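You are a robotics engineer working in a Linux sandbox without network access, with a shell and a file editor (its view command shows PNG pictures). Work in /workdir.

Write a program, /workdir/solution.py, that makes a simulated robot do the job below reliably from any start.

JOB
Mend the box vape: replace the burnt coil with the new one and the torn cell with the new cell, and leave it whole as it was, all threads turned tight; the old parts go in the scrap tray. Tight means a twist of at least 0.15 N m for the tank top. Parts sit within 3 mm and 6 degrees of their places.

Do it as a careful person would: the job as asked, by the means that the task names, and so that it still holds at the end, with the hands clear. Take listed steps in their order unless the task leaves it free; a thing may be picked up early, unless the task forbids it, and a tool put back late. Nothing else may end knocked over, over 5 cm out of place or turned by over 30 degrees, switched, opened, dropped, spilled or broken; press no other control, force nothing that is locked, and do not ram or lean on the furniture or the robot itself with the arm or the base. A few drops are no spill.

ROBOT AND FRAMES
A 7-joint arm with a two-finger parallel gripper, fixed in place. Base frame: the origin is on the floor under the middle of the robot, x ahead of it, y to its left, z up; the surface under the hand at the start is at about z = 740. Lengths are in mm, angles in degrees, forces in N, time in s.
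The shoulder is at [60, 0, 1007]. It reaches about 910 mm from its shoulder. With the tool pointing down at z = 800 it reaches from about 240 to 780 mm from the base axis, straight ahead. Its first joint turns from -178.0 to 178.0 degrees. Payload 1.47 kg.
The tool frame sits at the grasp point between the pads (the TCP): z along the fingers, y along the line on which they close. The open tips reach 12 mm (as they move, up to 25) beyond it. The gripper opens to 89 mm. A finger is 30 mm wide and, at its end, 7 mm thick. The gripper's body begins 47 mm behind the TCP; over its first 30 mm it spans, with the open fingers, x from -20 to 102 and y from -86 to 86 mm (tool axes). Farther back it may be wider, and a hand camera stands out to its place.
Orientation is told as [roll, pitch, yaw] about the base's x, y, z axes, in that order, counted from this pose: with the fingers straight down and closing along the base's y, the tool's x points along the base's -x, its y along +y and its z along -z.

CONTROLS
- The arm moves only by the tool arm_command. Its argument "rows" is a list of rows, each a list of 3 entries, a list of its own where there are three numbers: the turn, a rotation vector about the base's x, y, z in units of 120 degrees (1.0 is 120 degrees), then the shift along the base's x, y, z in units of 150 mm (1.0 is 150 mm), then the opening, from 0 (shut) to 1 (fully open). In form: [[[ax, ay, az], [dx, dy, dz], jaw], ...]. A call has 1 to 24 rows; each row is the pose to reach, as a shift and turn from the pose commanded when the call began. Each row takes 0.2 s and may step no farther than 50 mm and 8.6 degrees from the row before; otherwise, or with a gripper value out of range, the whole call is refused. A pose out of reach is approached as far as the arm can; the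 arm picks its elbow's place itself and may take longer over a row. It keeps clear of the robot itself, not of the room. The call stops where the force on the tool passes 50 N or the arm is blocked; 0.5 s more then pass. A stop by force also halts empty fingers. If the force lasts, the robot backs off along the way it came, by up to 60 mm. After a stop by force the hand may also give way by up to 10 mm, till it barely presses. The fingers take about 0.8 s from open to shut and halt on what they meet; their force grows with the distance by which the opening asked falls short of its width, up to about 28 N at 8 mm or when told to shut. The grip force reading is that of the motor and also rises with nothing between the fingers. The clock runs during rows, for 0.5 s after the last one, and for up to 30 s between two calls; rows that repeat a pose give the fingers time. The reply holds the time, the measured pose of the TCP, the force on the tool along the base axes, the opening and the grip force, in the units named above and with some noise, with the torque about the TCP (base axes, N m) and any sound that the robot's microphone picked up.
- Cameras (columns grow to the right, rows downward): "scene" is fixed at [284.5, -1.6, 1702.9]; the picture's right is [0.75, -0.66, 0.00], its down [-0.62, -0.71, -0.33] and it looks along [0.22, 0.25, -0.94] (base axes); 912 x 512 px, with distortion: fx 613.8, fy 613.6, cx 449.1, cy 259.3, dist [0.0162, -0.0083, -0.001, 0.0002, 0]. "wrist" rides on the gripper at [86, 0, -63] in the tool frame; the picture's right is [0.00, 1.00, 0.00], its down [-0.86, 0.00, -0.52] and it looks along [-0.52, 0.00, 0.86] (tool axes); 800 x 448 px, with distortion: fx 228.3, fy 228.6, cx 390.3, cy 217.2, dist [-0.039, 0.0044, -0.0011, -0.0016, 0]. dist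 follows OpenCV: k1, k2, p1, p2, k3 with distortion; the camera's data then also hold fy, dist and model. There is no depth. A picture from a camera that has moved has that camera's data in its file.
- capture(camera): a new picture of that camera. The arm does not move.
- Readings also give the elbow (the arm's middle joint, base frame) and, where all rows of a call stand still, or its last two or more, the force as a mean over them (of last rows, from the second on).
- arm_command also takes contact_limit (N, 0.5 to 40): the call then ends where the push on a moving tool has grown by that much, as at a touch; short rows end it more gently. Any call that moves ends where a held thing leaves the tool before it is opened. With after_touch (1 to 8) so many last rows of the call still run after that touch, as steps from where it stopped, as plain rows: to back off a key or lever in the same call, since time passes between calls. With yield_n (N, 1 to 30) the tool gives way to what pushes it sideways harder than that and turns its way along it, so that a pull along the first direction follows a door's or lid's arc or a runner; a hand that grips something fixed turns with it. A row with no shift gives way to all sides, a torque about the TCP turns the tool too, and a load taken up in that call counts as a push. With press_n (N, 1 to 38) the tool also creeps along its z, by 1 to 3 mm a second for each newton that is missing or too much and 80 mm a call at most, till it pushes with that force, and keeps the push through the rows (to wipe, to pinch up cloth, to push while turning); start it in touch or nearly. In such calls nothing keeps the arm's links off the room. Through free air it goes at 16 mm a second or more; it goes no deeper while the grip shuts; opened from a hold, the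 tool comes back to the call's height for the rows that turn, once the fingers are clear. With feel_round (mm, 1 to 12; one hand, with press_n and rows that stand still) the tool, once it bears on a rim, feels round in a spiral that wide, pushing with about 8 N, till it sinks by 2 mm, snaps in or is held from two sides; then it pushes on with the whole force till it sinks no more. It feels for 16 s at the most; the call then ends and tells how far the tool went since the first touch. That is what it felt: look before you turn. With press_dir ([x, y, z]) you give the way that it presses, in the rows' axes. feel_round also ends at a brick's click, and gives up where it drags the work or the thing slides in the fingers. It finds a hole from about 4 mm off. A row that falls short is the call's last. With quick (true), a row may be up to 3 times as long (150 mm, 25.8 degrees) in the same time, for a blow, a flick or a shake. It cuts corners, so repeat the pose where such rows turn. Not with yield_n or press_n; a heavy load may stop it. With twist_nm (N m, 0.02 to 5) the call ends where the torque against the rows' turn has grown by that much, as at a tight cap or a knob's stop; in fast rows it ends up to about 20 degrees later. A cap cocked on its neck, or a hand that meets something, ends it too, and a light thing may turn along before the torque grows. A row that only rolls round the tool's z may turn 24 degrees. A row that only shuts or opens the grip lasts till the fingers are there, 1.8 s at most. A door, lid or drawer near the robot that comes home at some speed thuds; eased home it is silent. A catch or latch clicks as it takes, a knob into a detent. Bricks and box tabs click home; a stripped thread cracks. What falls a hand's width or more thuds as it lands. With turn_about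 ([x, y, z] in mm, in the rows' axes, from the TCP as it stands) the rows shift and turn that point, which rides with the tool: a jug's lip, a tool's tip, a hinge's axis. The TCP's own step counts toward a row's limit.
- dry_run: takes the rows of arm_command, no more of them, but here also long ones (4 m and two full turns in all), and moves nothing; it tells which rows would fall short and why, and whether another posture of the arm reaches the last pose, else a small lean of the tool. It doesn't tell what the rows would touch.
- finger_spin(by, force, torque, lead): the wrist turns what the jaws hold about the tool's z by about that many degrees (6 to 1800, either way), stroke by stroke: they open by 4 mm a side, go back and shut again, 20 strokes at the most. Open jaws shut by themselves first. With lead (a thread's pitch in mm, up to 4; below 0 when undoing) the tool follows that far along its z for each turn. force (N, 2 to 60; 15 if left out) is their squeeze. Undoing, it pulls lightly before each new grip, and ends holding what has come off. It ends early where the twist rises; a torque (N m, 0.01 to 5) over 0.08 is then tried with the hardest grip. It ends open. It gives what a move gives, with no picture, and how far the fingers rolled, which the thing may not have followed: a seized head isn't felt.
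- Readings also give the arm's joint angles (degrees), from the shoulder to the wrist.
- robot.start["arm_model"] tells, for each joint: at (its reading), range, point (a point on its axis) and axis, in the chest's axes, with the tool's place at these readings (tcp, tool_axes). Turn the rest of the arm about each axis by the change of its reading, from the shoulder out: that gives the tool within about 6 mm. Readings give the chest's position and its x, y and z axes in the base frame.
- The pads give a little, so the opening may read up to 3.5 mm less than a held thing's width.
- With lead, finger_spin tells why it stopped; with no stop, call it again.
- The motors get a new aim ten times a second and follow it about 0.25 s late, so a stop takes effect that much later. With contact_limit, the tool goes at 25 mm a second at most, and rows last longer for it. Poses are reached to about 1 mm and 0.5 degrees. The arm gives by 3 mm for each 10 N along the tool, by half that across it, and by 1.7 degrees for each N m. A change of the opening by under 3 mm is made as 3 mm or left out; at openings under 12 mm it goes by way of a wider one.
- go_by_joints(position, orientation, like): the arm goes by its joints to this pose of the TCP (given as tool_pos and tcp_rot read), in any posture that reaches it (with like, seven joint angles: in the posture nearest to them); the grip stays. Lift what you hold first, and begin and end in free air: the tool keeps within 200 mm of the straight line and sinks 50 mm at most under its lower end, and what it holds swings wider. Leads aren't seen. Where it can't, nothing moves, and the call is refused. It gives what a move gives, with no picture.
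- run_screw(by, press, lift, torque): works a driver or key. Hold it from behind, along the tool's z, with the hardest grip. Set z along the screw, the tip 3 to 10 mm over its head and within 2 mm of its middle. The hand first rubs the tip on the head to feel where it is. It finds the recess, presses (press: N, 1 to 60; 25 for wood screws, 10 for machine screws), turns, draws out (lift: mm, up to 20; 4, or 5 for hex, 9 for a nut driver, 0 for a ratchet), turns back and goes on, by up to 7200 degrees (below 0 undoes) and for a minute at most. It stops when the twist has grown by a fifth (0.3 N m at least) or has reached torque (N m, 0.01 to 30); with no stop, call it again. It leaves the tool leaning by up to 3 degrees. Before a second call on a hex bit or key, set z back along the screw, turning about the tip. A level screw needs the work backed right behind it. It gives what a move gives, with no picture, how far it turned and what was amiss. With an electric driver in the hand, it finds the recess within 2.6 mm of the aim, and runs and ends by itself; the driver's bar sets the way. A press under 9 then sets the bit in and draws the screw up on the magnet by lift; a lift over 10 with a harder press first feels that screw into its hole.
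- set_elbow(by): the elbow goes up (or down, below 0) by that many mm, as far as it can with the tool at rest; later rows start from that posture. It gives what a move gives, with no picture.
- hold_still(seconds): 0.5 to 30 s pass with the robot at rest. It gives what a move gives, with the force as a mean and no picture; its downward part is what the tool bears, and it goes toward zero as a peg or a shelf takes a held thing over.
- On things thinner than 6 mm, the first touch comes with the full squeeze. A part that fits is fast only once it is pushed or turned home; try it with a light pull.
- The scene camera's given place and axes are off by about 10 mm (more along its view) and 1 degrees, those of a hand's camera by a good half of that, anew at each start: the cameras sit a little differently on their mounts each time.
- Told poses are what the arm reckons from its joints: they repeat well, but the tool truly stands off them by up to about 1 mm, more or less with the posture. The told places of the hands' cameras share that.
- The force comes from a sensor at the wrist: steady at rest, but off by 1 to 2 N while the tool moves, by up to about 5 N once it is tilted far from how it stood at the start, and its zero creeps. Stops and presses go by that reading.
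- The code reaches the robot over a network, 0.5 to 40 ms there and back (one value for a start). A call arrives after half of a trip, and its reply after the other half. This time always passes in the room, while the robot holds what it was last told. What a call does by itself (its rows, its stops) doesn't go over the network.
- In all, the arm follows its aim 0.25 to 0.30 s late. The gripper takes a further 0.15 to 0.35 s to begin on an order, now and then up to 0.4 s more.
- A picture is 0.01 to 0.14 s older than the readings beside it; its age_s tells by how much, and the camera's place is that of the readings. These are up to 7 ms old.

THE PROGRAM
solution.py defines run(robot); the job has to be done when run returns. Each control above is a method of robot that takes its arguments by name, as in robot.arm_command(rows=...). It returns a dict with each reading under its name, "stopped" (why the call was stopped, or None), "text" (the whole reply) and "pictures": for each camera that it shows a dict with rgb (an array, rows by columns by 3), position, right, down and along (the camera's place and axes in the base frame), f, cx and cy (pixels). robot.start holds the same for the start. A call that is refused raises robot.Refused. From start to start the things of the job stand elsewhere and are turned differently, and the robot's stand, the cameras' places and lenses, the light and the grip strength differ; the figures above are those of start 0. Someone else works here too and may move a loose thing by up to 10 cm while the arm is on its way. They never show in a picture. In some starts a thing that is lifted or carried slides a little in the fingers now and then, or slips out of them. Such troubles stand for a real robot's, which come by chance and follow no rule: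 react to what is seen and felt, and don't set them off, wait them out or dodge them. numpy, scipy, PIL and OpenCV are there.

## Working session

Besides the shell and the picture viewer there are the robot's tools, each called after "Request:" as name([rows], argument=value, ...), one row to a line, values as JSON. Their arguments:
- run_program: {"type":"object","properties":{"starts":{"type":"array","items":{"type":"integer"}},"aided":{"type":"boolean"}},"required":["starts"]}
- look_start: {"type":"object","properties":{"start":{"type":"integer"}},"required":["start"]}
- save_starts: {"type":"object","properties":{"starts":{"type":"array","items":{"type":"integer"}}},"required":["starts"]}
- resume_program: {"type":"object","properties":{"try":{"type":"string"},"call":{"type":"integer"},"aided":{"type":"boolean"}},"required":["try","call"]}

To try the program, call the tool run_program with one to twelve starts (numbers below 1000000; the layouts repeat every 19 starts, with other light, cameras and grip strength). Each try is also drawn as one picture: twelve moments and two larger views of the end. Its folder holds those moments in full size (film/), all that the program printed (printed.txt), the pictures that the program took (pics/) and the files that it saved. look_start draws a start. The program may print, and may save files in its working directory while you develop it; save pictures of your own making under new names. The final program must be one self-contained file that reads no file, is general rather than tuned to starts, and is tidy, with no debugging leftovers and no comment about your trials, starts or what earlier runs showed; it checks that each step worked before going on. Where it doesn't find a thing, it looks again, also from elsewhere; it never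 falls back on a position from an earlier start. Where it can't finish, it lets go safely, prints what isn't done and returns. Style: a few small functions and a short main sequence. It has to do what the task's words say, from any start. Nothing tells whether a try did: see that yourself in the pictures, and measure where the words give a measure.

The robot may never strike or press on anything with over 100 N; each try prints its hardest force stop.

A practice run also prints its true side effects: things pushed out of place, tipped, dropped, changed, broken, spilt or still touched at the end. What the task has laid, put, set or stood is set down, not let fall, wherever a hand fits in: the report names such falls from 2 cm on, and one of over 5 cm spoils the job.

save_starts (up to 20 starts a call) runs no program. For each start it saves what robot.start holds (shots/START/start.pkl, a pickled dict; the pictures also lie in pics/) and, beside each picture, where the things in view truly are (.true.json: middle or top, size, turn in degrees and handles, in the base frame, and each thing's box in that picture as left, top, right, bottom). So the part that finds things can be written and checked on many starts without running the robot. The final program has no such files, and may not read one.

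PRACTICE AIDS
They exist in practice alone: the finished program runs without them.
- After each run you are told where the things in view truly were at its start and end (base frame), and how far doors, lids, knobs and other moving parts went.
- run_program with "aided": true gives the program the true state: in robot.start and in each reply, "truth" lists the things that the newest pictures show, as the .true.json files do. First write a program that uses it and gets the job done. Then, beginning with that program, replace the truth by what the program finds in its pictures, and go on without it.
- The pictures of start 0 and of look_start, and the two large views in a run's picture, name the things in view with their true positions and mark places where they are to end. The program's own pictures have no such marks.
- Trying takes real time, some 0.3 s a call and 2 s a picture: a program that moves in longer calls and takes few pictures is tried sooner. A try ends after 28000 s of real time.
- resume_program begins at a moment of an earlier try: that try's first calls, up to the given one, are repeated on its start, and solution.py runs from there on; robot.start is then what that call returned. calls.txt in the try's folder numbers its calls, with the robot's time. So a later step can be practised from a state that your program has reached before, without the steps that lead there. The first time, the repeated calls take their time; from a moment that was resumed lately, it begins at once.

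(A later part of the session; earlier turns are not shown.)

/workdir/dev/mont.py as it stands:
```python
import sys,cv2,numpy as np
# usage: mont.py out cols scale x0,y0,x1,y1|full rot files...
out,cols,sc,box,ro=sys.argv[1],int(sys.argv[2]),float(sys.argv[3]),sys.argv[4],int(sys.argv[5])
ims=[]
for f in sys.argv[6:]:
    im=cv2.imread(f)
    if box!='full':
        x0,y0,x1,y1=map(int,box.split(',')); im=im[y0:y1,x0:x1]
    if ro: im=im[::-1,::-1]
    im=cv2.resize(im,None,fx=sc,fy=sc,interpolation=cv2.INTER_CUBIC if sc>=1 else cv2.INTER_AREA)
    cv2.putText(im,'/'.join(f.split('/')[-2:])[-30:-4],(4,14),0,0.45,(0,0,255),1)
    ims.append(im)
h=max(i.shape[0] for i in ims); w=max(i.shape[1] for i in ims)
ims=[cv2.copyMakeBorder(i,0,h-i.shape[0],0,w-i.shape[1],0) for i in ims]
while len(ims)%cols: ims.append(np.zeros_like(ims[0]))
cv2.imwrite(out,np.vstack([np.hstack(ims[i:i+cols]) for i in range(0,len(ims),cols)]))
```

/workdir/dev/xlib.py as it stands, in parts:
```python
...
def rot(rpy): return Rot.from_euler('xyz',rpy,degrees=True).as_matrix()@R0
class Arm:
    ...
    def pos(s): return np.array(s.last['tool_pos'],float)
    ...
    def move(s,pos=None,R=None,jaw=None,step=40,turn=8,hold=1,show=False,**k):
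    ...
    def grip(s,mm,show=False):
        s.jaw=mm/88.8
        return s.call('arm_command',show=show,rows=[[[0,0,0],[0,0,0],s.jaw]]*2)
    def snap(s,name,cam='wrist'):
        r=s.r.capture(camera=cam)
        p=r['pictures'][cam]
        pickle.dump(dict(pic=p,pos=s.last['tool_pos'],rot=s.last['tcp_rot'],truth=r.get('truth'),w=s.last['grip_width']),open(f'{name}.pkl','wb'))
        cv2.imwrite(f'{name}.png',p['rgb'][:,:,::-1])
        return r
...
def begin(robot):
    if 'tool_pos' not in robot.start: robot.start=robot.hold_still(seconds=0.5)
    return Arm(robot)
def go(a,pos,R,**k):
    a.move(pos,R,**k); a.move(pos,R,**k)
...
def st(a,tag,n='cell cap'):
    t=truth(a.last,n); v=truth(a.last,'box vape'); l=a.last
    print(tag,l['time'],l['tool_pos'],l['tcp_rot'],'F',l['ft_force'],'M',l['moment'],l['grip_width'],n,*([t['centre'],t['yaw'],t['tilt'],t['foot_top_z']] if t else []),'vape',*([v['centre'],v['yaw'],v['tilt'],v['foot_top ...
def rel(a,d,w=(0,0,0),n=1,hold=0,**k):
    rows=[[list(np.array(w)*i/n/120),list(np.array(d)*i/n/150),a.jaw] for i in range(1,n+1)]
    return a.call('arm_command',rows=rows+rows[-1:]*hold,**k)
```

Request:
resume_program(try="runs/016_start0", call=177, aided=true)

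```text
start 0: the program ran to its end; ended at 410 s after 41 calls; force stops 0; side effects: vp cell cap is still touched; picture: runs/017_start0/film.png
truly, at the start (base frame, mm): new coil middle [487.0, 297.0, 752.0], turned 45.0 degrees; tank glass middle [570.0, 193.0, 845.0], turned -90.0 degrees; new cell middle [602.0, 354.0, 772.0], turned 128.0 degrees; tank top middle [570.0, 193.0, 853.0], turned -90.0 degrees; drip tip middle [570.0, 193.0, 878.0], turned -90.0 degrees; cell cap middle [570.0, 157.0, 831.0], turned -90.0 degrees; scrap top [560.0, -15.0, 744.0], turned -90.0 degrees; box vape middle [570.0, 175.0, 790.0], turned -90.0 degrees; spares holder middle [540.0, 345.0, 753.0], turned -90.0 degrees
truly, at the end (base frame, mm): new coil middle [487.0, 297.0, 752.0], turned 45.0 degrees; tank glass middle [450.0, 121.0, 755.0], turned -87.0 degrees; tank top middle [450.0, 189.0, 760.0], turned 115.0 degrees; drip tip middle [450.0, 189.0, 785.0], turned 115.0 degrees; cell cap middle [571.0, 157.0, 832.0], turned -90.0 degrees; burnt coil middle [545.0, -15.0, 756.0], turned -85.0 degrees; torn cell middle [580.0, -16.0, 776.0], turned -100.0 degrees; scrap top [560.0, -15.0, 744.0], turned -90.0 degrees; box vape middle [571.0, 175.0, 790.0], turned -90.0 degrees; scrap tray middle [560.0, -15.0, 750.0], turned -90.0 degrees; spares holder middle [540.0, 345.0, 753.0], turned -90.0 degrees; vape leaflet middle [805.0, 236.0, 873.0], turned -92.0 degrees; thumb nut middle [550.0, -190.0, 747.0], turned -90.0 degrees; thumb nut middle [610.0, -190.0, 747.0], turned -90.0 degrees; thumb nut middle [490.0, -190.0, 747.0], turned -90.0 degrees; thumb nut middle [670.0, -190.0, 747.0], turned -90.0 degrees
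33.0]  []
press 401.5 [570.7, 156.9, 850.7] [0.2, -0.2, 90.0] F [-1.1, -0.4, 4.8] M [0.03, -0.08, -0.01] 27.5 cell cap [570.0, 157.0, 832.0] -90.0 0 [821.0, 842.0] vape [570.0, 175.0, 790.0] -90.0 0 [748.0, 833.0]  []
press 402.3 [571.2, 156.9, 850.9] [0.1, -0.2, 90.0] F [-1.9, -0.8, 6.2] M [0.04, -0.07, 0.0] 27.5 cell cap [571.0, 157.0, 832.0] -90.0 0 [821.0, 842.0] vape [570.0, 175.0, 790.0] -90.0 0 [748.0, 833.0]  []
press 403.0 [571.3, 157.0, 850.9] [0.1, -0.2, 90.0] F [-1.5, -0.7, 6.0] M [0.04, -0.02, -0.01] 27.5 cell cap [571.0, 157.0, 832.0] -90.0 0 [821.0, 842.0] vape [570.0, 175.0, 790.0] -90.0 0 [748.0, 833.0]  []
press 403.8 [571.2, 157.1, 850.8] [0.1, -0.1, 89.9] F [-1.5, -1.4, 7.8] M [-0.01, 0.0, -0.01] 27.5 cell cap [571.0, 157.0, 832.0] -90.0 0 [821.0, 842.0] vape [570.0, 175.0, 790.0] -90.0 0 [748.0, 833.0]  []
press 404.5 [571.3, 157.0, 850.8] [0.0, -0.2, 90.0] F [-2.2, -0.2, 9.4] M [0.02, -0.01, 0.0] 27.5 cell cap [571.0, 157.0, 832.0] -90.0 0 [821.0, 842.0] vape [570.0, 175.0, 790.0] -90.0 0 [748.0, 833.0]  []
press 405.3 [571.3, 157.0, 850.8] [0.0, -0.2, 90.0] F [-2.2, -0.3, 9.1] M [0.01, -0.02, 0.0] 27.5 cell cap [571.0, 157.0, 832.0] -90.0 0 [821.0, 842.0] vape [570.0, 175.0, 790.0] -90.0 0 [748.0, 833.0]  []
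press 406.0 [571.5, 157.1, 850.8] [0.0, -0.1, 89.9] F [-3.1, -2.0, 11.1] M [-0.03, 0.02, -0.01] 27.5 cell cap [571.0, 157.0, 832.0] -90.0 0 [821.0, 842.0] vape [571.0, 175.0, 790.0] -90.0 0 [748.0, 833.0]  []
press 406.8 [571.4, 157.1, 850.8] [0.0, -0.2, 90.0] F [-3.1, -1.4, 12.6] M [-0.01, -0.01, -0.01] 27.5 cell cap [571.0, 157.0, 832.0] -90.0 0 [821.0, 842.0] vape [571.0, 175.0, 790.0] -90.0 0 [748.0, 833.0]  []
press 407.5 [571.5, 157.1, 850.8] [-0.1, -0.2, 90.0] F [-2.7, -1.5, 12.5] M [0.0, 0.03, -0.01] 27.5 cell cap [571.0, 157.0, 832.0] -90.0 0 [821.0, 842.0] vape [571.0, 175.0, 790.0] -90.0 0 [748.0, 833.0]  []
press 408.3 [571.6, 157.1, 850.8] [-0.1, -0.2, 90.0] F [-3.6, -1.7, 13.8] M [0.0, 0.02, 0.0] 27.5 cell cap [571.0, 157.0, 832.0] -90.0 0 [821.0, 842.0] vape [571.0, 175.0, 790.0] -90.0 0 [748.0, 833.0]  []
press 409.0 [571.7, 157.2, 850.7] [-0.1, -0.2, 90.0] F [-4.5, -1.9, 15.6] M [-0.03, 0.02, 0.0] 27.5 cell cap [571.0, 157.0, 832.0] -90.0 0 [821.0, 842.0] vape [571.0, 175.0, 790.0] -90.0 0 [748.0, 833.0]  []
press 409.8 [571.7, 157.2, 850.7] [-0.1, -0.2, 89.9] F [-4.4, -1.9, 15.6] M [-0.02, 0.05, 0.0] 27.5 cell cap [571.0, 157.0, 832.0] -90.0 0 [821.0, 842.0] vape [571.0, 175.0, 790.0] -90.0 0 [748.0, 833.0]  []
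```

```bash
cd /workdir; cat runs/017_start0/printed.txt | cut -c1-260; python dev/mont.py /tmp/m.png 2 1 full 1 runs/017_start0/b0.png runs/017_start0/b1.png runs/017_start0/b2.png runs/017_start0/b3.png
```

```text
    T new coil [487.0, 297.0, 752.0] [13.0, 13.0, 24.0] 45.0 0 [740.0, 764.0]
    T tank glass [450.0, 121.0, 755.0] [30.0, 30.0, 30.0] -87.0 0 [740.0, 770.0]
    T new cell [602.0, 354.0, 772.0] [18.0, 18.0, 65.0] 128.0 0 [740.0, 805.0]
    T tank top [450.0, 189.0, 760.0] [30.0, 30.0, 40.0] 115.0 0 [740.0, 780.0]
    T drip tip [450.0, 189.0, 785.0] [16.0, 16.0, 19.0] 115.0 0 [775.0, 794.0]
    T cell cap [450.0, 50.0, 750.0] [28.0, 28.0, 21.0] -90.0 0 [740.0, 761.0]
    T burnt coil [545.0, -15.0, 756.0] [13.0, 13.0, 24.0] -85.0 0 [744.0, 768.0]
    T torn cell [580.0, -16.0, 776.0] [18.0, 18.0, 65.0] -100.0 0 [744.0, 809.0]
    T box vape [570.0, 175.0, 790.0] [72.0, 30.0, 85.0] -89.0 0 [748.0, 833.0]
grip 369.8 [602.4, 354.1, 817.5] [-0.5, 0.0, 89.8] F [-0.3, -0.2, 0.4] M [0.02, -0.08, -0.01] 18.1 new cell [602.0, 354.0, 773.0] 128.0 0 [740.0, 805.0] vape [570.0, 175.0, 790.0] -89.0 0 [748.0, 833.0]  []
above 374.9 [570.9, 157.5, 901.8] [0.0, -0.2, 89.7] F [0.1, -0.1, 0.2] M [0.01, 0.01, -0.01] 17.6 new cell [571.0, 157.0, 857.0] 126.0 2 [824.0, 889.0] vape [570.0, 175.0, 790.0] -89.0 0 [748.0, 833.0]  []
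in 378.0 [569.2, 156.9, 856.8] [0.1, -0.2, 90.2] F [-0.5, 0.2, -0.2] M [-0.02, -0.1, -0.01] 17.6 new cell [569.0, 157.0, 812.0] 126.0 2 [779.0, 845.0] vape [570.0, 175.0, 790.0] -90.0 0 [748.0, 833.0]  []
STOP stopped in row 12: the force on the tool changed by as much as was asked; the commanded pose now lies on the row's line, as far along as the tool got
seat 380.8 [570.1, 156.9, 848.8] [0.1, -0.2, 90.2] F [-0.5, -0.3, 0.9] M [0.04, -0.07, 0.0] 17.6 new cell [570.0, 157.0, 804.0] 126.0 2 [771.0, 837.0] vape [570.0, 175.0, 790.0] -90.0 0 [748.0, 833.0] stopped in row 12: the force on the tool []
released 382.2 [570.0, 156.9, 848.8] [0.1, -0.2, 90.2] F [-0.3, -0.2, 0.5] M [0.03, -0.05, -0.01] 29.7 new cell [569.0, 156.0, 803.0] 126.0 0 [771.0, 836.0] vape [570.0, 175.0, 790.0] -90.0 0 [748.0, 833.0]  []
grip 389.0 [449.8, 50.3, 769.5] [0.1, -0.1, 90.0] F [-0.4, 0.1, 0.5] M [-0.01, -0.06, -0.01] 27.5 cell cap [450.0, 50.0, 751.0] -90.0 0 [740.0, 761.0] vape [570.0, 175.0, 790.0] -90.0 0 [748.0, 833.0]  []
above 394.2 [569.9, 156.8, 870.2] [0.2, -0.2, 90.0] F [-0.3, -0.1, 0.0] M [0.02, -0.06, 0.0] 27.5 cell cap [570.0, 157.0, 851.0] -90.0 0 [841.0, 862.0] vape [570.0, 175.0, 790.0] -90.0 0 [748.0, 833.0]  []
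STOP stopped in row 22: the force on the tool changed by as much as was asked; the commanded pose now lies on the row's line, as far along as the tool got
touch 399.2 [570.4, 156.9, 850.8] [0.2, -0.2, 90.0] F [-0.3, -0.2, 0.5] M [0.02, -0.07, 0.0] 27.5 cell cap [570.0, 157.0, 832.0] -90.0 0 [821.0, 842.0] vape [570.0, 175.0, 790.0] -90.0 0 [748.0, 833.0] stopped in row 22: the force on the tool []
press 400.0 [570.7, 156.9, 850.7] [0.2, -0.2, 90.0] F [-0.4, -0.1, 2.3] M [0.02, -0.07, -0.01] 27.5 cell cap [570.0, 157.0, 832.0] -90.0 0 [821.0, 842.0] vape [570.0, 175.0, 790.0] -90.0 0 [748.0, 833.0]  []
press 400.8 [570.6, 156.9, 850.7] [0.2, -0.2, 90.0] F [0.0, -0.3, 2.6] M [0.06, -0.07, -0.01] 27.5 cell cap [570.0, 157.0, 832.0] -90.0 0 [821.0, 842.0] vape [570.0, 175.0, 790.0] -90.0 0 [748.0, 833.0]  []
press 401.5 [570.7, 156.9, 850.7] [0.2, -0.2, 90.0] F [-1.1, -0.4, 4.8] M [0.03, -0.08, -0.01] 27.5 cell cap [570.0, 157.0, 832.0] -90.0 0 [821.0, 842.0] vape [570.0, 175.0, 790.0] -90.0 0 [748.0, 833.0]  []
press 402.3 [571.2, 156.9, 850.9] [0.1, -0.2, 90.0] F [-1.9, -0.8, 6.2] M [0.04, -0.07, 0.0] 27.5 cell cap [571.0, 157.0, 832.0] -90.0 0 [821.0, 842.0] vape [570.0, 175.0, 790.0] -90.0 0 [748.0, 833.0]  []
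press 403.0 [571.3, 157.0, 850.9] [0.1, -0.2, 90.0] F [-1.5, -0.7, 6.0] M [0.04, -0.02, -0.01] 27.5 cell cap [571.0, 157.0, 832.0] -90.0 0 [821.0, 842.0] vape [570.0, 175.0, 790.0] -90.0 0 [748.0, 833.0]  []
press 403.8 [571.2, 157.1, 850.8] [0.1, -0.1, 89.9] F [-1.5, -1.4, 7.8] M [-0.01, 0.0, -0.01] 27.5 cell cap [571.0, 157.0, 832.0] -90.0 0 [821.0, 842.0] vape [570.0, 175.0, 790.0] -90.0 0 [748.0, 833.0]  []
press 404.5 [571.3, 157.0, 850.8] [0.0, -0.2, 90.0] F [-2.2, -0.2, 9.4] M [0.02, -0.01, 0.0] 27.5 cell cap [571.0, 157.0, 832.0] -90.0 0 [821.0, 842.0] vape [570.0, 175.0, 790.0] -90.0 0 [748.0, 833.0]  []
press 405.3 [571.3, 157.0, 850.8] [0.0, -0.2, 90.0] F [-2.2, -0.3, 9.1] M [0.01, -0.02, 0.0] 27.5 cell cap [571.0, 157.0, 832.0] -90.0 0 [821.0, 842.0] vape [570.0, 175.0, 790.0] -90.0 0 [748.0, 833.0]  []
press 406.0 [571.5, 157.1, 850.8] [0.0, -0.1, 89.9] F [-3.1, -2.0, 11.1] M [-0.03, 0.02, -0.01] 27.5 cell cap [571.0, 157.0, 832.0] -90.0 0 [821.0, 842.0] vape [571.0, 175.0, 790.0] -90.0 0 [748.0, 833.0]  []
press 406.8 [571.4, 157.1, 850.8] [0.0, -0.2, 90.0] F [-3.1, -1.4, 12.6] M [-0.01, -0.01, -0.01] 27.5 cell cap [571.0, 157.0, 832.0] -90.0 0 [821.0, 842.0] vape [571.0, 175.0, 790.0] -90.0 0 [748.0, 833.0]  []
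press 407.5 [571.5, 157.1, 850.8] [-0.1, -0.2, 90.0] F [-2.7, -1.5, 12.5] M [0.0, 0.03, -0.01] 27.5 cell cap [571.0, 157.0, 832.0] -90.0 0 [821.0, 842.0] vape [571.0, 175.0, 790.0] -90.0 0 [748.0, 833.0]  []
press 408.3 [571.6, 157.1, 850.8] [-0.1, -0.2, 90.0] F [-3.6, -1.7, 13.8] M [0.0, 0.02, 0.0] 27.5 cell cap [571.0, 157.0, 832.0] -90.0 0 [821.0, 842.0] vape [571.0, 175.0, 790.0] -90.0 0 [748.0, 833.0]  []
press 409.0 [571.7, 157.2, 850.7] [-0.1, -0.2, 90.0] F [-4.5, -1.9, 15.6] M [-0.03, 0.02, 0.0] 27.5 cell cap [571.0, 157.0, 832.0] -90.0 0 [821.0, 842.0] vape [571.0, 175.0, 790.0] -90.0 0 [748.0, 833.0]  []
press 409.8 [571.7, 157.2, 850.7] [-0.1, -0.2, 89.9] F [-4.4, -1.9, 15.6] M [-0.02, 0.05, 0.0] 27.5 cell cap [571.0, 157.0, 832.0] -90.0 0 [821.0, 842.0] vape [571.0, 175.0, 790.0] -90.0 0 [748.0, 833.0]  []
```

View /tmp/m.png

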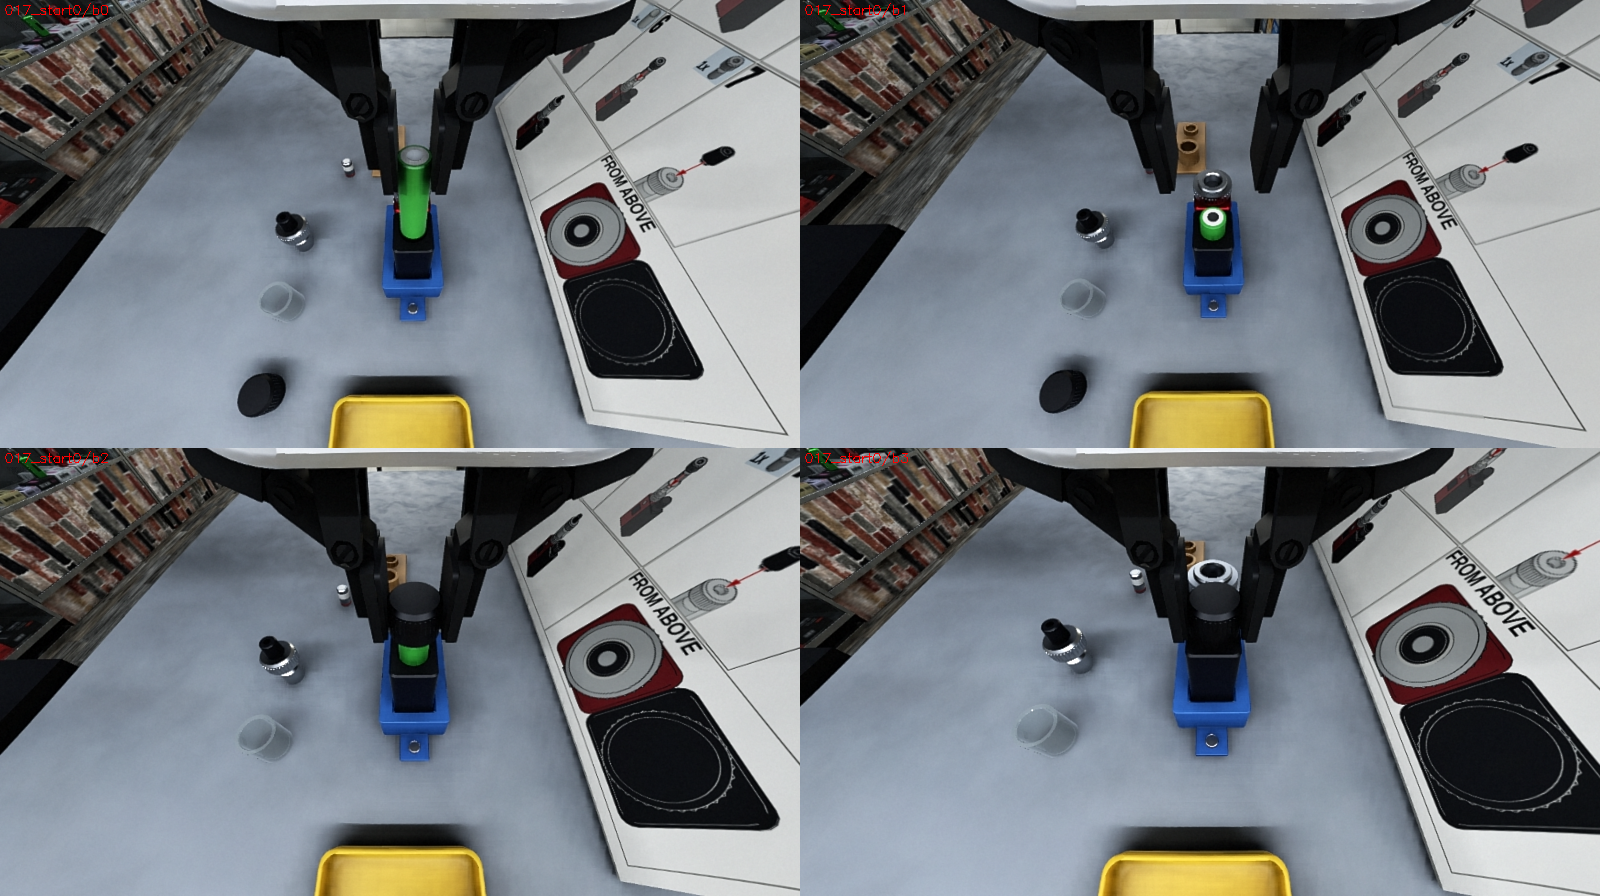

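```bash
cd /workdir/dev; tail -3 ../runs/017_start0/calls.txt; cat > e15.py <<'EOF'
def run(robot):
    a=begin(robot); a.jaw=0
    for k in range(24):
        f=a.last['ft_force']
        rel(a,[f[0]*0.1,f[1]*0.1,-1.0]); st(a,'press'); 
        if 'heard' in a.last['text']: break
        if a.last['ft_force'][2]>38: break
    a.snap('b3')
    for k in range(14):
        rel(a,[0,0,1.5]); st(a,'pull')
        if a.pos[2]>854: break
EOF
cat xlib.py e15.py > ../solution.py
```

```text
216 409.0 s arm_command
217 409.8 s arm_command
218 409.8 s capture
```

Request:
resume_program(try="runs/017_start0", call=217, aided=true)

```text
start 0: the program ran to its end; ended at 438 s after 39 calls; force stops 0; side effects: vp cell cap is still touched; picture: runs/018_start0/film.png
truly, at the start (base frame, mm): new coil middle [487.0, 297.0, 752.0], turned 45.0 degrees; tank glass middle [570.0, 193.0, 845.0], turned -90.0 degrees; new cell middle [602.0, 354.0, 772.0], turned 128.0 degrees; tank top middle [570.0, 193.0, 853.0], turned -90.0 degrees; drip tip middle [570.0, 193.0, 878.0], turned -90.0 degrees; cell cap middle [570.0, 157.0, 831.0], turned -90.0 degrees; scrap top [560.0, -15.0, 744.0], turned -90.0 degrees; box vape middle [570.0, 175.0, 790.0], turned -90.0 degrees; spares holder middle [540.0, 345.0, 753.0], turned -90.0 degrees
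truly, at the end (base frame, mm): new coil middle [487.0, 297.0, 752.0], turned 45.0 degrees; tank glass middle [450.0, 121.0, 755.0], turned -87.0 degrees; new cell middle [568.0, 156.0, 804.0], turned 126.0 degrees; tank top middle [450.0, 189.0, 760.0], turned 115.0 degrees; drip tip middle [450.0, 189.0, 785.0], turned 115.0 degrees; cell cap middle [566.0, 155.0, 838.0], turned -89.0 degrees; burnt coil middle [545.0, -15.0, 756.0], turned -85.0 degrees; torn cell middle [580.0, -16.0, 776.0], turned -100.0 degrees; scrap top [560.0, -15.0, 744.0], turned -90.0 degrees; box vape middle [569.0, 174.0, 791.0], turned -90.0 degrees; scrap tray middle [560.0, -15.0, 750.0], turned -90.0 degrees; spares holder middle [540.0, 345.0, 753.0], turned -90.0 degrees; vape leaflet middle [805.0, 236.0, 873.0], turned -92.0 degrees; thumb nut middle [550.0, -190.0, 747.0], turned -90.0 degrees; thumb nut middle [610.0, -190.0, 747.0], turned -90.0 degrees; thumb nut middle [490.0, -190.0, 747.0], turned -90.0 degrees
4.0, 790.0] -90.0 0 [748.0, 833.0]  []
pull 429.5 [570.4, 157.0, 845.1] [-0.6, -0.2, 89.9] F [0.3, 0.0, 15.0] M [0.05, -0.01, -0.01] 27.5 cell cap [570.0, 156.0, 832.0] -89.0 0 [821.0, 842.0] vape [570.0, 174.0, 790.0] -90.0 0 [748.0, 833.0]  []
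pull 430.2 [570.1, 156.7, 845.2] [-0.5, -0.2, 89.9] F [1.4, 0.8, 11.7] M [0.02, -0.05, 0.0] 27.5 cell cap [570.0, 156.0, 832.0] -89.0 0 [821.0, 842.0] vape [570.0, 174.0, 790.0] -90.0 0 [748.0, 833.0]  []
pull 431.0 [569.1, 156.9, 845.2] [-0.5, -0.1, 89.9] F [1.7, 0.3, 10.1] M [0.07, -0.12, 0.0] 27.5 cell cap [569.0, 156.0, 832.0] -89.0 0 [821.0, 842.0] vape [570.0, 174.0, 791.0] -90.0 0 [748.0, 833.0]  []
pull 431.8 [568.9, 157.0, 845.2] [-0.4, -0.1, 89.9] F [1.6, -0.1, 8.8] M [0.1, -0.13, -0.01] 27.5 cell cap [569.0, 156.0, 832.0] -89.0 0 [821.0, 842.0] vape [570.0, 174.0, 791.0] -90.0 1 [748.0, 833.0]  []
pull 432.5 [568.7, 156.9, 845.4] [-0.3, -0.1, 90.0] F [1.4, 1.1, 6.1] M [0.08, -0.15, -0.01] 27.5 cell cap [568.0, 156.0, 832.0] -89.0 0 [821.0, 843.0] vape [569.0, 174.0, 791.0] -90.0 1 [748.0, 833.0]  []
pull 433.2 [567.7, 156.8, 845.6] [-0.3, -0.1, 90.0] F [1.4, 1.4, 4.5] M [0.05, -0.15, -0.01] 27.5 cell cap [568.0, 156.0, 832.0] -89.0 0 [822.0, 843.0] vape [569.0, 174.0, 791.0] -90.0 2 [748.0, 834.0]  []
pull 434.0 [567.3, 156.8, 845.8] [-0.2, -0.1, 90.0] F [1.4, 1.7, 3.0] M [0.03, -0.16, -0.01] 27.5 cell cap [567.0, 156.0, 832.0] -89.0 0 [822.0, 843.0] vape [569.0, 174.0, 791.0] -90.0 2 [748.0, 834.0]  []
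pull 434.8 [566.6, 156.4, 846.4] [0.0, -0.1, 90.0] F [1.1, 1.9, 1.1] M [0.08, -0.12, -0.01] 27.5 cell cap [566.0, 156.0, 833.0] -89.0 0 [822.0, 844.0] vape [568.0, 174.0, 791.0] -90.0 3 [748.0, 835.0]  []
pull 435.5 [565.8, 156.0, 847.1] [0.2, 0.0, 89.9] F [0.6, 1.7, 0.0] M [0.04, -0.12, -0.01] 27.5 cell cap [565.0, 155.0, 834.0] -89.0 0 [823.0, 844.0] vape [568.0, 174.0, 792.0] -90.0 4 [748.0, 835.0]  []
pull 436.3 [565.9, 156.1, 847.9] [0.2, 0.0, 89.9] F [0.2, 0.8, -0.3] M [0.04, -0.06, -0.01] 27.5 cell cap [566.0, 155.0, 835.0] -89.0 0 [824.0, 845.0] vape [568.0, 174.0, 792.0] -90.0 4 [748.0, 836.0]  []
pull 437.0 [566.0, 155.7, 850.3] [0.2, 0.0, 89.9] F [0.1, 0.2, 0.1] M [0.04, -0.05, 0.0] 27.5 cell cap [566.0, 155.0, 837.0] -89.0 0 [826.0, 848.0] vape [569.0, 174.0, 791.0] -90.0 2 [748.0, 834.0]  []
pull 437.8 [565.9, 155.8, 851.4] [0.2, 0.0, 89.9] F [0.1, 0.0, 0.0] M [0.02, -0.04, -0.01] 27.5 cell cap [566.0, 155.0, 838.0] -89.0 0 [827.0, 849.0] vape [569.0, 174.0, 791.0] -90.0 2 [748.0, 834.0]  []
```

```bash
cd /workdir; cat runs/018_start0/printed.txt | cut -c1-260
```

```text
press 409.9 [570.0, 157.0, 853.0] [0.2, 0.0, 89.9] F [-0.5, 0.0, -0.1] M [0.0, -0.08, 0.0] 27.5 cell cap [570.0, 156.0, 834.0] -90.0 0 [823.0, 844.0] vape [570.0, 175.0, 790.0] -90.0 0 [748.0, 833.0]  []
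press 410.6 [570.0, 156.9, 853.0] [0.2, 0.0, 89.9] F [-0.4, 0.1, 0.1] M [-0.01, -0.06, -0.01] 27.5 cell cap [570.0, 156.0, 834.0] -90.0 0 [823.0, 845.0] vape [570.0, 174.0, 790.0] -90.0 0 [748.0, 833.0]  []
press 411.4 [570.2, 156.8, 851.9] [0.2, 0.0, 89.9] F [-0.1, -0.1, 0.2] M [0.0, -0.02, -0.01] 27.5 cell cap [570.0, 156.0, 833.0] -90.0 0 [822.0, 843.0] vape [570.0, 174.0, 790.0] -90.0 0 [748.0, 833.0]  []
press 412.1 [570.1, 156.9, 851.1] [0.2, 0.0, 89.9] F [-0.2, -0.3, 0.8] M [0.04, -0.04, -0.01] 27.5 cell cap [570.0, 156.0, 832.0] -90.0 0 [821.0, 842.0] vape [570.0, 174.0, 790.0] -90.0 0 [748.0, 833.0]  []
press 412.9 [570.2, 156.9, 851.0] [0.1, 0.0, 89.9] F [-0.2, -0.4, 2.6] M [0.05, 0.0, -0.01] 27.5 cell cap [570.0, 156.0, 832.0] -90.0 0 [821.0, 842.0] vape [570.0, 174.0, 790.0] -90.0 0 [748.0, 833.0]  []
press 413.6 [570.4, 157.0, 851.0] [0.1, 0.0, 89.9] F [-1.0, -0.5, 4.2] M [0.03, -0.01, -0.01] 27.5 cell cap [570.0, 156.0, 832.0] -90.0 0 [821.0, 842.0] vape [570.0, 174.0, 790.0] -90.0 0 [748.0, 833.0]  []
press 414.4 [570.8, 157.1, 850.9] [0.1, 0.0, 89.9] F [-1.7, -1.0, 6.3] M [0.05, 0.02, -0.01] 27.5 cell cap [571.0, 156.0, 832.0] -90.0 0 [821.0, 842.0] vape [570.0, 174.0, 791.0] -90.0 0 [748.0, 833.0]  []
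press 415.1 [570.5, 157.1, 850.9] [0.0, 0.0, 89.9] F [-0.6, -0.7, 7.0] M [0.03, 0.02, -0.01] 27.5 cell cap [570.0, 157.0, 832.0] -90.0 0 [821.0, 842.0] vape [570.0, 174.0, 790.0] -90.0 0 [748.0, 833.0]  []
press 415.9 [570.6, 157.1, 850.8] [0.0, 0.0, 89.9] F [-1.9, -0.5, 9.1] M [0.05, 0.03, -0.01] 27.5 cell cap [570.0, 157.0, 832.0] -90.0 0 [821.0, 842.0] vape [570.0, 174.0, 790.0] -90.0 0 [748.0, 833.0]  []
press 416.6 [570.6, 157.2, 850.8] [-0.1, 0.0, 89.9] F [-1.8, -1.1, 10.4] M [-0.01, 0.06, -0.01] 27.5 cell cap [570.0, 157.0, 832.0] -90.0 0 [821.0, 842.0] vape [570.0, 174.0, 790.0] -90.0 0 [748.0, 833.0]  []
press 417.4 [570.7, 157.2, 850.8] [-0.1, 0.0, 89.9] F [-2.6, -1.5, 11.8] M [0.0, 0.05, -0.01] 27.5 cell cap [570.0, 157.0, 832.0] -90.0 0 [821.0, 842.0] vape [570.0, 174.0, 790.0] -90.0 0 [748.0, 833.0]  []
press 418.1 [570.6, 157.2, 850.8] [-0.2, 0.0, 89.9] F [-2.1, -0.9, 13.1] M [0.03, 0.07, -0.02] 27.5 cell cap [570.0, 157.0, 832.0] -90.0 0 [821.0, 842.0] vape [570.0, 174.0, 790.0] -90.0 0 [748.0, 833.0]  []
press 418.9 [570.7, 157.2, 850.7] [-0.2, 0.0, 89.9] F [-2.7, -1.1, 14.6] M [0.01, 0.08, -0.01] 27.5 cell cap [571.0, 157.0, 832.0] -90.0 0 [821.0, 842.0] vape [570.0, 174.0, 790.0] -90.0 0 [748.0, 833.0]  []
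press 419.6 [570.9, 157.2, 850.7] [-0.3, 0.0, 89.9] F [-3.5, -1.3, 16.3] M [0.0, 0.08, 0.0] 27.5 cell cap [571.0, 157.0, 832.0] -90.0 0 [821.0, 842.0] vape [570.0, 174.0, 790.0] -90.0 0 [748.0, 833.0]  []
press 420.4 [570.9, 157.1, 850.6] [-0.4, -0.1, 90.0] F [-3.5, -0.7, 17.2] M [0.01, 0.08, -0.01] 27.5 cell cap [571.0, 157.0, 832.0] -90.0 0 [821.0, 842.0] vape [570.0, 174.0, 790.0] -90.0 0 [748.0, 833.0]  []
press 421.1 [570.9, 157.2, 850.4] [-0.5, -0.1, 89.9] F [-3.0, -1.0, 17.9] M [-0.04, 0.06, -0.01] 27.5 cell cap [571.0, 157.0, 832.0] -90.0 0 [821.0, 842.0] vape [570.0, 174.0, 790.0] -90.0 0 [748.0, 833.0]  []
press 421.9 [570.9, 157.2, 850.2] [-0.5, -0.1, 89.9] F [-3.1, -1.4, 18.3] M [-0.01, 0.05, -0.01] 27.5 cell cap [571.0, 157.0, 832.0] -90.0 0 [821.0, 842.0] vape [570.0, 174.0, 790.0] -90.0 0 [748.0, 833.0]  []
press 422.6 [570.7, 157.1, 848.5] [-0.6, -0.2, 89.9] F [-2.1, -0.3, 18.0] M [0.01, 0.01, -0.01] 27.5 cell cap [571.0, 157.0, 832.0] -89.0 0 [821.0, 842.0] vape [570.0, 174.0, 790.0] -90.0 0 [748.0, 833.0]  []
press 423.4 [570.9, 157.2, 848.1] [-0.6, -0.2, 89.9] F [-1.9, -0.2, 18.4] M [-0.01, 0.02, 0.0] 27.5 cell cap [571.0, 157.0, 832.0] -89.0 0 [821.0, 842.0] vape [570.0, 174.0, 790.0] -90.0 0 [748.0, 833.0]  []
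press 424.2 [570.8, 157.3, 847.3] [-0.6, -0.2, 89.9] F [-1.6, -0.4, 18.3] M [0.01, 0.05, 0.0] 27.5 cell cap [571.0, 157.0, 832.0] -89.0 0 [821.0, 842.0] vape [570.0, 174.0, 790.0] -90.0 0 [748.0, 833.0]  []
press 424.9 [570.8, 157.3, 845.8] [-0.6, -0.2, 89.9] F [-2.0, -0.1, 18.6] M [-0.02, -0.01, 0.0] 27.5 cell cap [571.0, 157.0, 832.0] -89.0 0 [821.0, 842.0] vape [570.0, 174.0, 790.0] -90.0 0 [748.0, 833.0]  []
press 425.7 [570.7, 157.4, 845.3] [-0.7, -0.1, 89.9] F [-0.8, -1.0, 18.6] M [0.0, 0.0, -0.01] 27.5 cell cap [571.0, 157.0, 832.0] -89.0 1 [821.0, 842.0] vape [570.0, 175.0, 790.0] -90.0 0 [748.0, 833.0]  []
press 426.4 [570.9, 157.4, 845.1] [-0.6, -0.1, 89.9] F [-3.0, -0.9, 20.9] M [0.01, 0.03, -0.01] 27.5 cell cap [571.0, 157.0, 832.0] -89.0 0 [821.0, 842.0] vape [570.0, 175.0, 790.0] -90.0 0 [748.0, 833.0]  []
press 427.2 [570.7, 157.3, 845.1] [-0.8, -0.2, 89.9] F [-0.7, -0.6, 20.4] M [0.03, -0.02, -0.01] 27.5 cell cap [571.0, 157.0, 832.0] -89.0 1 [821.0, 842.0] vape [570.0, 175.0, 790.0] -90.0 0 [748.0, 833.0]  []
pull 428.0 [570.6, 157.3, 845.1] [-0.8, -0.2, 89.9] F [0.2, 0.0, 18.8] M [-0.01, -0.05, 0.0] 27.5 cell cap [571.0, 157.0, 832.0] -89.0 1 [821.0, 842.0] vape [570.0, 175.0, 790.0] -90.0 0 [748.0, 833.0]  []
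pull 428.7 [570.5, 157.2, 845.1] [-0.7, -0.2, 90.0] F [0.2, 1.0, 16.3] M [0.03, -0.07, -0.01] 27.5 cell cap [570.0, 156.0, 832.0] -89.0 1 [821.0, 842.0] vape [570.0, 174.0, 790.0] -90.0 0 [748.0, 833.0]  []
pull 429.5 [570.4, 157.0, 845.1] [-0.6, -0.2, 89.9] F [0.3, 0.0, 15.0] M [0.05, -0.01, -0.01] 27.5 cell cap [570.0, 156.0, 832.0] -89.0 0 [821.0, 842.0] vape [570.0, 174.0, 790.0] -90.0 0 [748.0, 833.0]  []
pull 430.2 [570.1, 156.7, 845.2] [-0.5, -0.2, 89.9] F [1.4, 0.8, 11.7] M [0.02, -0.05, 0.0] 27.5 cell cap [570.0, 156.0, 832.0] -89.0 0 [821.0, 842.0] vape [570.0, 174.0, 790.0] -90.0 0 [748.0, 833.0]  []
pull 431.0 [569.1, 156.9, 845.2] [-0.5, -0.1, 89.9] F [1.7, 0.3, 10.1] M [0.07, -0.12, 0.0] 27.5 cell cap [569.0, 156.0, 832.0] -89.0 0 [821.0, 842.0] vape [570.0, 174.0, 791.0] -90.0 0 [748.0, 833.0]  []
pull 431.8 [568.9, 157.0, 845.2] [-0.4, -0.1, 89.9] F [1.6, -0.1, 8.8] M [0.1, -0.13, -0.01] 27.5 cell cap [569.0, 156.0, 832.0] -89.0 0 [821.0, 842.0] vape [570.0, 174.0, 791.0] -90.0 1 [748.0, 833.0]  []
pull 432.5 [568.7, 156.9, 845.4] [-0.3, -0.1, 90.0] F [1.4, 1.1, 6.1] M [0.08, -0.15, -0.01] 27.5 cell cap [568.0, 156.0, 832.0] -89.0 0 [821.0, 843.0] vape [569.0, 174.0, 791.0] -90.0 1 [748.0, 833.0]  []
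pull 433.2 [567.7, 156.8, 845.6] [-0.3, -0.1, 90.0] F [1.4, 1.4, 4.5] M [0.05, -0.15, -0.01] 27.5 cell cap [568.0, 156.0, 832.0] -89.0 0 [822.0, 843.0] vape [569.0, 174.0, 791.0] -90.0 2 [748.0, 834.0]  []
pull 434.0 [567.3, 156.8, 845.8] [-0.2, -0.1, 90.0] F [1.4, 1.7, 3.0] M [0.03, -0.16, -0.01] 27.5 cell cap [567.0, 156.0, 832.0] -89.0 0 [822.0, 843.0] vape [569.0, 174.0, 791.0] -90.0 2 [748.0, 834.0]  []
pull 434.8 [566.6, 156.4, 846.4] [0.0, -0.1, 90.0] F [1.1, 1.9, 1.1] M [0.08, -0.12, -0.01] 27.5 cell cap [566.0, 156.0, 833.0] -89.0 0 [822.0, 844.0] vape [568.0, 174.0, 791.0] -90.0 3 [748.0, 835.0]  []
pull 435.5 [565.8, 156.0, 847.1] [0.2, 0.0, 89.9] F [0.6, 1.7, 0.0] M [0.04, -0.12, -0.01] 27.5 cell cap [565.0, 155.0, 834.0] -89.0 0 [823.0, 844.0] vape [568.0, 174.0, 792.0] -90.0 4 [748.0, 835.0]  []
pull 436.3 [565.9, 156.1, 847.9] [0.2, 0.0, 89.9] F [0.2, 0.8, -0.3] M [0.04, -0.06, -0.01] 27.5 cell cap [566.0, 155.0, 835.0] -89.0 0 [824.0, 845.0] vape [568.0, 174.0, 792.0] -90.0 4 [748.0, 836.0]  []
pull 437.0 [566.0, 155.7, 850.3] [0.2, 0.0, 89.9] F [0.1, 0.2, 0.1] M [0.04, -0.05, 0.0] 27.5 cell cap [566.0, 155.0, 837.0] -89.0 0 [826.0, 848.0] vape [569.0, 174.0, 791.0] -90.0 2 [748.0, 834.0]  []
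pull 437.8 [565.9, 155.8, 851.4] [0.2, 0.0, 89.9] F [0.1, 0.0, 0.0] M [0.02, -0.04, -0.01] 27.5 cell cap [566.0, 155.0, 838.0] -89.0 0 [827.0, 849.0] vape [569.0, 174.0, 791.0] -90.0 2 [748.0, 834.0]  []
```

```bash
cd /workdir/dev; sed -n '198,206p' ../runs/017_start0/calls.txt; cat > e16.py <<'EOF'
def run(robot):
    a=begin(robot); a.jaw=0
    Y=rot([0,0,90])
    st(a,'begin')
    a.move([570,157,840],Y,step=1,contact_limit=3,hold=0); st(a,'touch')
    a.grip(40); st(a,'open')
    a.move([570,157,885],Y); a.grip(0); go(a,[570,157,872],Y); a.snap('c0')
    a.move([570,157,860],Y,step=1,contact_limit=3,hold=0); st(a,'touch')
    for k in range(30):
        f=a.last['ft_force']
        rel(a,[f[0]*0.1,f[1]*0.1,-1.0]); st(a,'press'); 
        if 'heard' in a.last['text']: print(a.last['text']); break
        if a.last['ft_force'][2]>38: break
    a.snap('c1')
    a.move([570,157,885],Y,step=5); st(a,'up')
EOF
cat xlib.py e16.py > ../solution.py
```

```text
198 390.6 s arm_command
199 392.3 s arm_command
200 393.3 s arm_command
201 394.2 s arm_command
202 394.2 s capture
203 399.2 s arm_command
204 400.0 s arm_command
205 400.8 s arm_command
206 401.5 s arm_command
```

Request:
resume_program(try="runs/017_start0", call=201, aided=true)

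```text
start 0: the program ran to its end; ended at 418 s after 26 calls; force stops 0; side effects: none; picture: runs/019_start0/film.png
truly, at the start (base frame, mm): new coil middle [487.0, 297.0, 752.0], turned 45.0 degrees; tank glass middle [570.0, 193.0, 845.0], turned -90.0 degrees; new cell middle [602.0, 354.0, 772.0], turned 128.0 degrees; tank top middle [570.0, 193.0, 853.0], turned -90.0 degrees; drip tip middle [570.0, 193.0, 878.0], turned -90.0 degrees; cell cap middle [570.0, 157.0, 831.0], turned -90.0 degrees; scrap top [560.0, -15.0, 744.0], turned -90.0 degrees; box vape middle [570.0, 175.0, 790.0], turned -90.0 degrees; spares holder middle [540.0, 345.0, 753.0], turned -90.0 degrees
truly, at the end (base frame, mm): new coil middle [487.0, 297.0, 752.0], turned 45.0 degrees; tank glass middle [450.0, 121.0, 755.0], turned -87.0 degrees; tank top middle [450.0, 189.0, 760.0], turned 115.0 degrees; drip tip middle [450.0, 189.0, 785.0], turned 115.0 degrees; cell cap middle [570.0, 157.0, 831.0], turned -85.0 degrees; burnt coil middle [545.0, -15.0, 756.0], turned -85.0 degrees; torn cell middle [580.0, -16.0, 776.0], turned -100.0 degrees; scrap top [560.0, -15.0, 744.0], turned -90.0 degrees; box vape middle [570.0, 175.0, 790.0], turned -90.0 degrees; scrap tray middle [560.0, -15.0, 750.0], turned -90.0 degrees; spares holder middle [540.0, 345.0, 753.0], turned -90.0 degrees; vape leaflet middle [805.0, 236.0, 873.0], turned -92.0 degrees; thumb nut middle [550.0, -190.0, 747.0], turned -90.0 degrees; thumb nut middle [610.0, -190.0, 747.0], turned -90.0 degrees; thumb nut middle [490.0, -190.0, 747.0], turned -90.0 degrees; thumb nut middle [670.0, -190.0, 747.0], turned -90.0 degrees
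.3, 866.3] [-0.7, -0.1, 90.1] F [-2.6, -1.0, 13.0] M [0.07, -0.01, -0.01] 0.0 cell cap [571.0, 157.0, 832.0] -85.0 1 [821.0, 842.0] vape [570.0, 175.0, 791.0] -90.0 0 [748.0, 833.0]  []
press 411.6 [570.6, 156.2, 866.3] [-0.7, -0.1, 90.1] F [-2.5, -0.8, 14.4] M [0.01, 0.04, -0.01] 0.0 cell cap [571.0, 157.0, 832.0] -85.0 1 [821.0, 842.0] vape [570.0, 175.0, 791.0] -90.0 0 [748.0, 833.0]  []
press 412.3 [570.5, 156.2, 866.3] [-0.7, -0.1, 90.1] F [-2.5, -1.2, 14.6] M [0.07, 0.04, -0.01] 0.0 cell cap [571.0, 157.0, 832.0] -85.0 1 [821.0, 842.0] vape [570.0, 175.0, 791.0] -90.0 0 [748.0, 833.0]  []
press 413.1 [570.7, 156.2, 866.2] [-0.9, -0.1, 90.0] F [-2.9, -1.0, 17.4] M [0.0, 0.04, -0.01] 0.0 cell cap [571.0, 157.0, 832.0] -85.0 1 [821.0, 842.0] vape [570.0, 175.0, 791.0] -90.0 0 [748.0, 833.0]  []
press 413.8 [570.5, 156.2, 866.2] [-0.9, -0.1, 90.1] F [-3.1, -1.0, 17.1] M [-0.01, 0.01, -0.01] 0.0 cell cap [571.0, 157.0, 832.0] -85.0 1 [821.0, 842.0] vape [570.0, 175.0, 791.0] -90.0 0 [748.0, 833.0]  []
press 414.6 [570.4, 156.2, 866.1] [-0.9, -0.1, 90.0] F [-3.1, -1.0, 18.3] M [-0.03, 0.04, -0.02] 0.0 cell cap [571.0, 157.0, 832.0] -85.0 1 [821.0, 842.0] vape [570.0, 175.0, 790.0] -90.0 0 [748.0, 833.0]  []
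press 415.3 [570.7, 156.1, 866.1] [-1.0, -0.1, 90.0] F [-3.1, -1.0, 19.7] M [-0.05, 0.05, -0.01] 0.0 cell cap [571.0, 157.0, 831.0] -85.0 1 [821.0, 842.0] vape [570.0, 175.0, 790.0] -90.0 0 [748.0, 833.0]  []
press 416.1 [570.8, 156.0, 865.9] [-1.1, -0.2, 90.1] F [-2.6, -0.5, 20.8] M [0.01, 0.04, -0.01] 0.0 cell cap [571.0, 157.0, 831.0] -85.0 2 [820.0, 842.0] vape [570.0, 175.0, 790.0] -90.0 0 [748.0, 833.0]  []
press 416.8 [570.7, 156.1, 865.1] [-1.1, -0.2, 90.1] F [-3.9, -1.0, 22.1] M [0.03, 0.04, 0.01] 0.0 cell cap [571.0, 157.0, 831.0] -85.0 1 [820.0, 841.0] vape [570.0, 175.0, 791.0] -90.0 0 [748.0, 833.0]  ['heard: snap']
time: 416.8
tool_pos: [570.7, 156.1, 865.1]
tcp_rot: [-1.1, -0.2, 90.1]
ft_force: [-3.9, -1.0, 22.1]
moment: [0.03, 0.04, 0.01]
grip_width: 0.0
grip_force: 22.3
joint angles: [1.4, 18.8, 16.9, 111.6, -7.3, 49.6, 112.0]
elbow: [202.0, 19.0, 1268.1]
joints allow a turn about the tool's z of: [70.0, -320.0]
chest position: [-0.3, -0.2, 1006.9]
chest axes: [[1.0, 0.0, 0.0005], [0.0, 1.0, 0.0001], [-0.0005, -0.0001, 1.0]]
heard: snap
up 418.4 [566.1, 155.9, 870.5] [0.8, 0.4, 90.1] F [-0.1, -0.1, 0.2] M [0.02, -0.01, -0.02] 0.0 cell cap [570.0, 157.0, 831.0] -85.0 0 [820.0, 841.0] vape [570.0, 175.0, 790.0] -90.0 0 [748.0, 833.0]  []
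```

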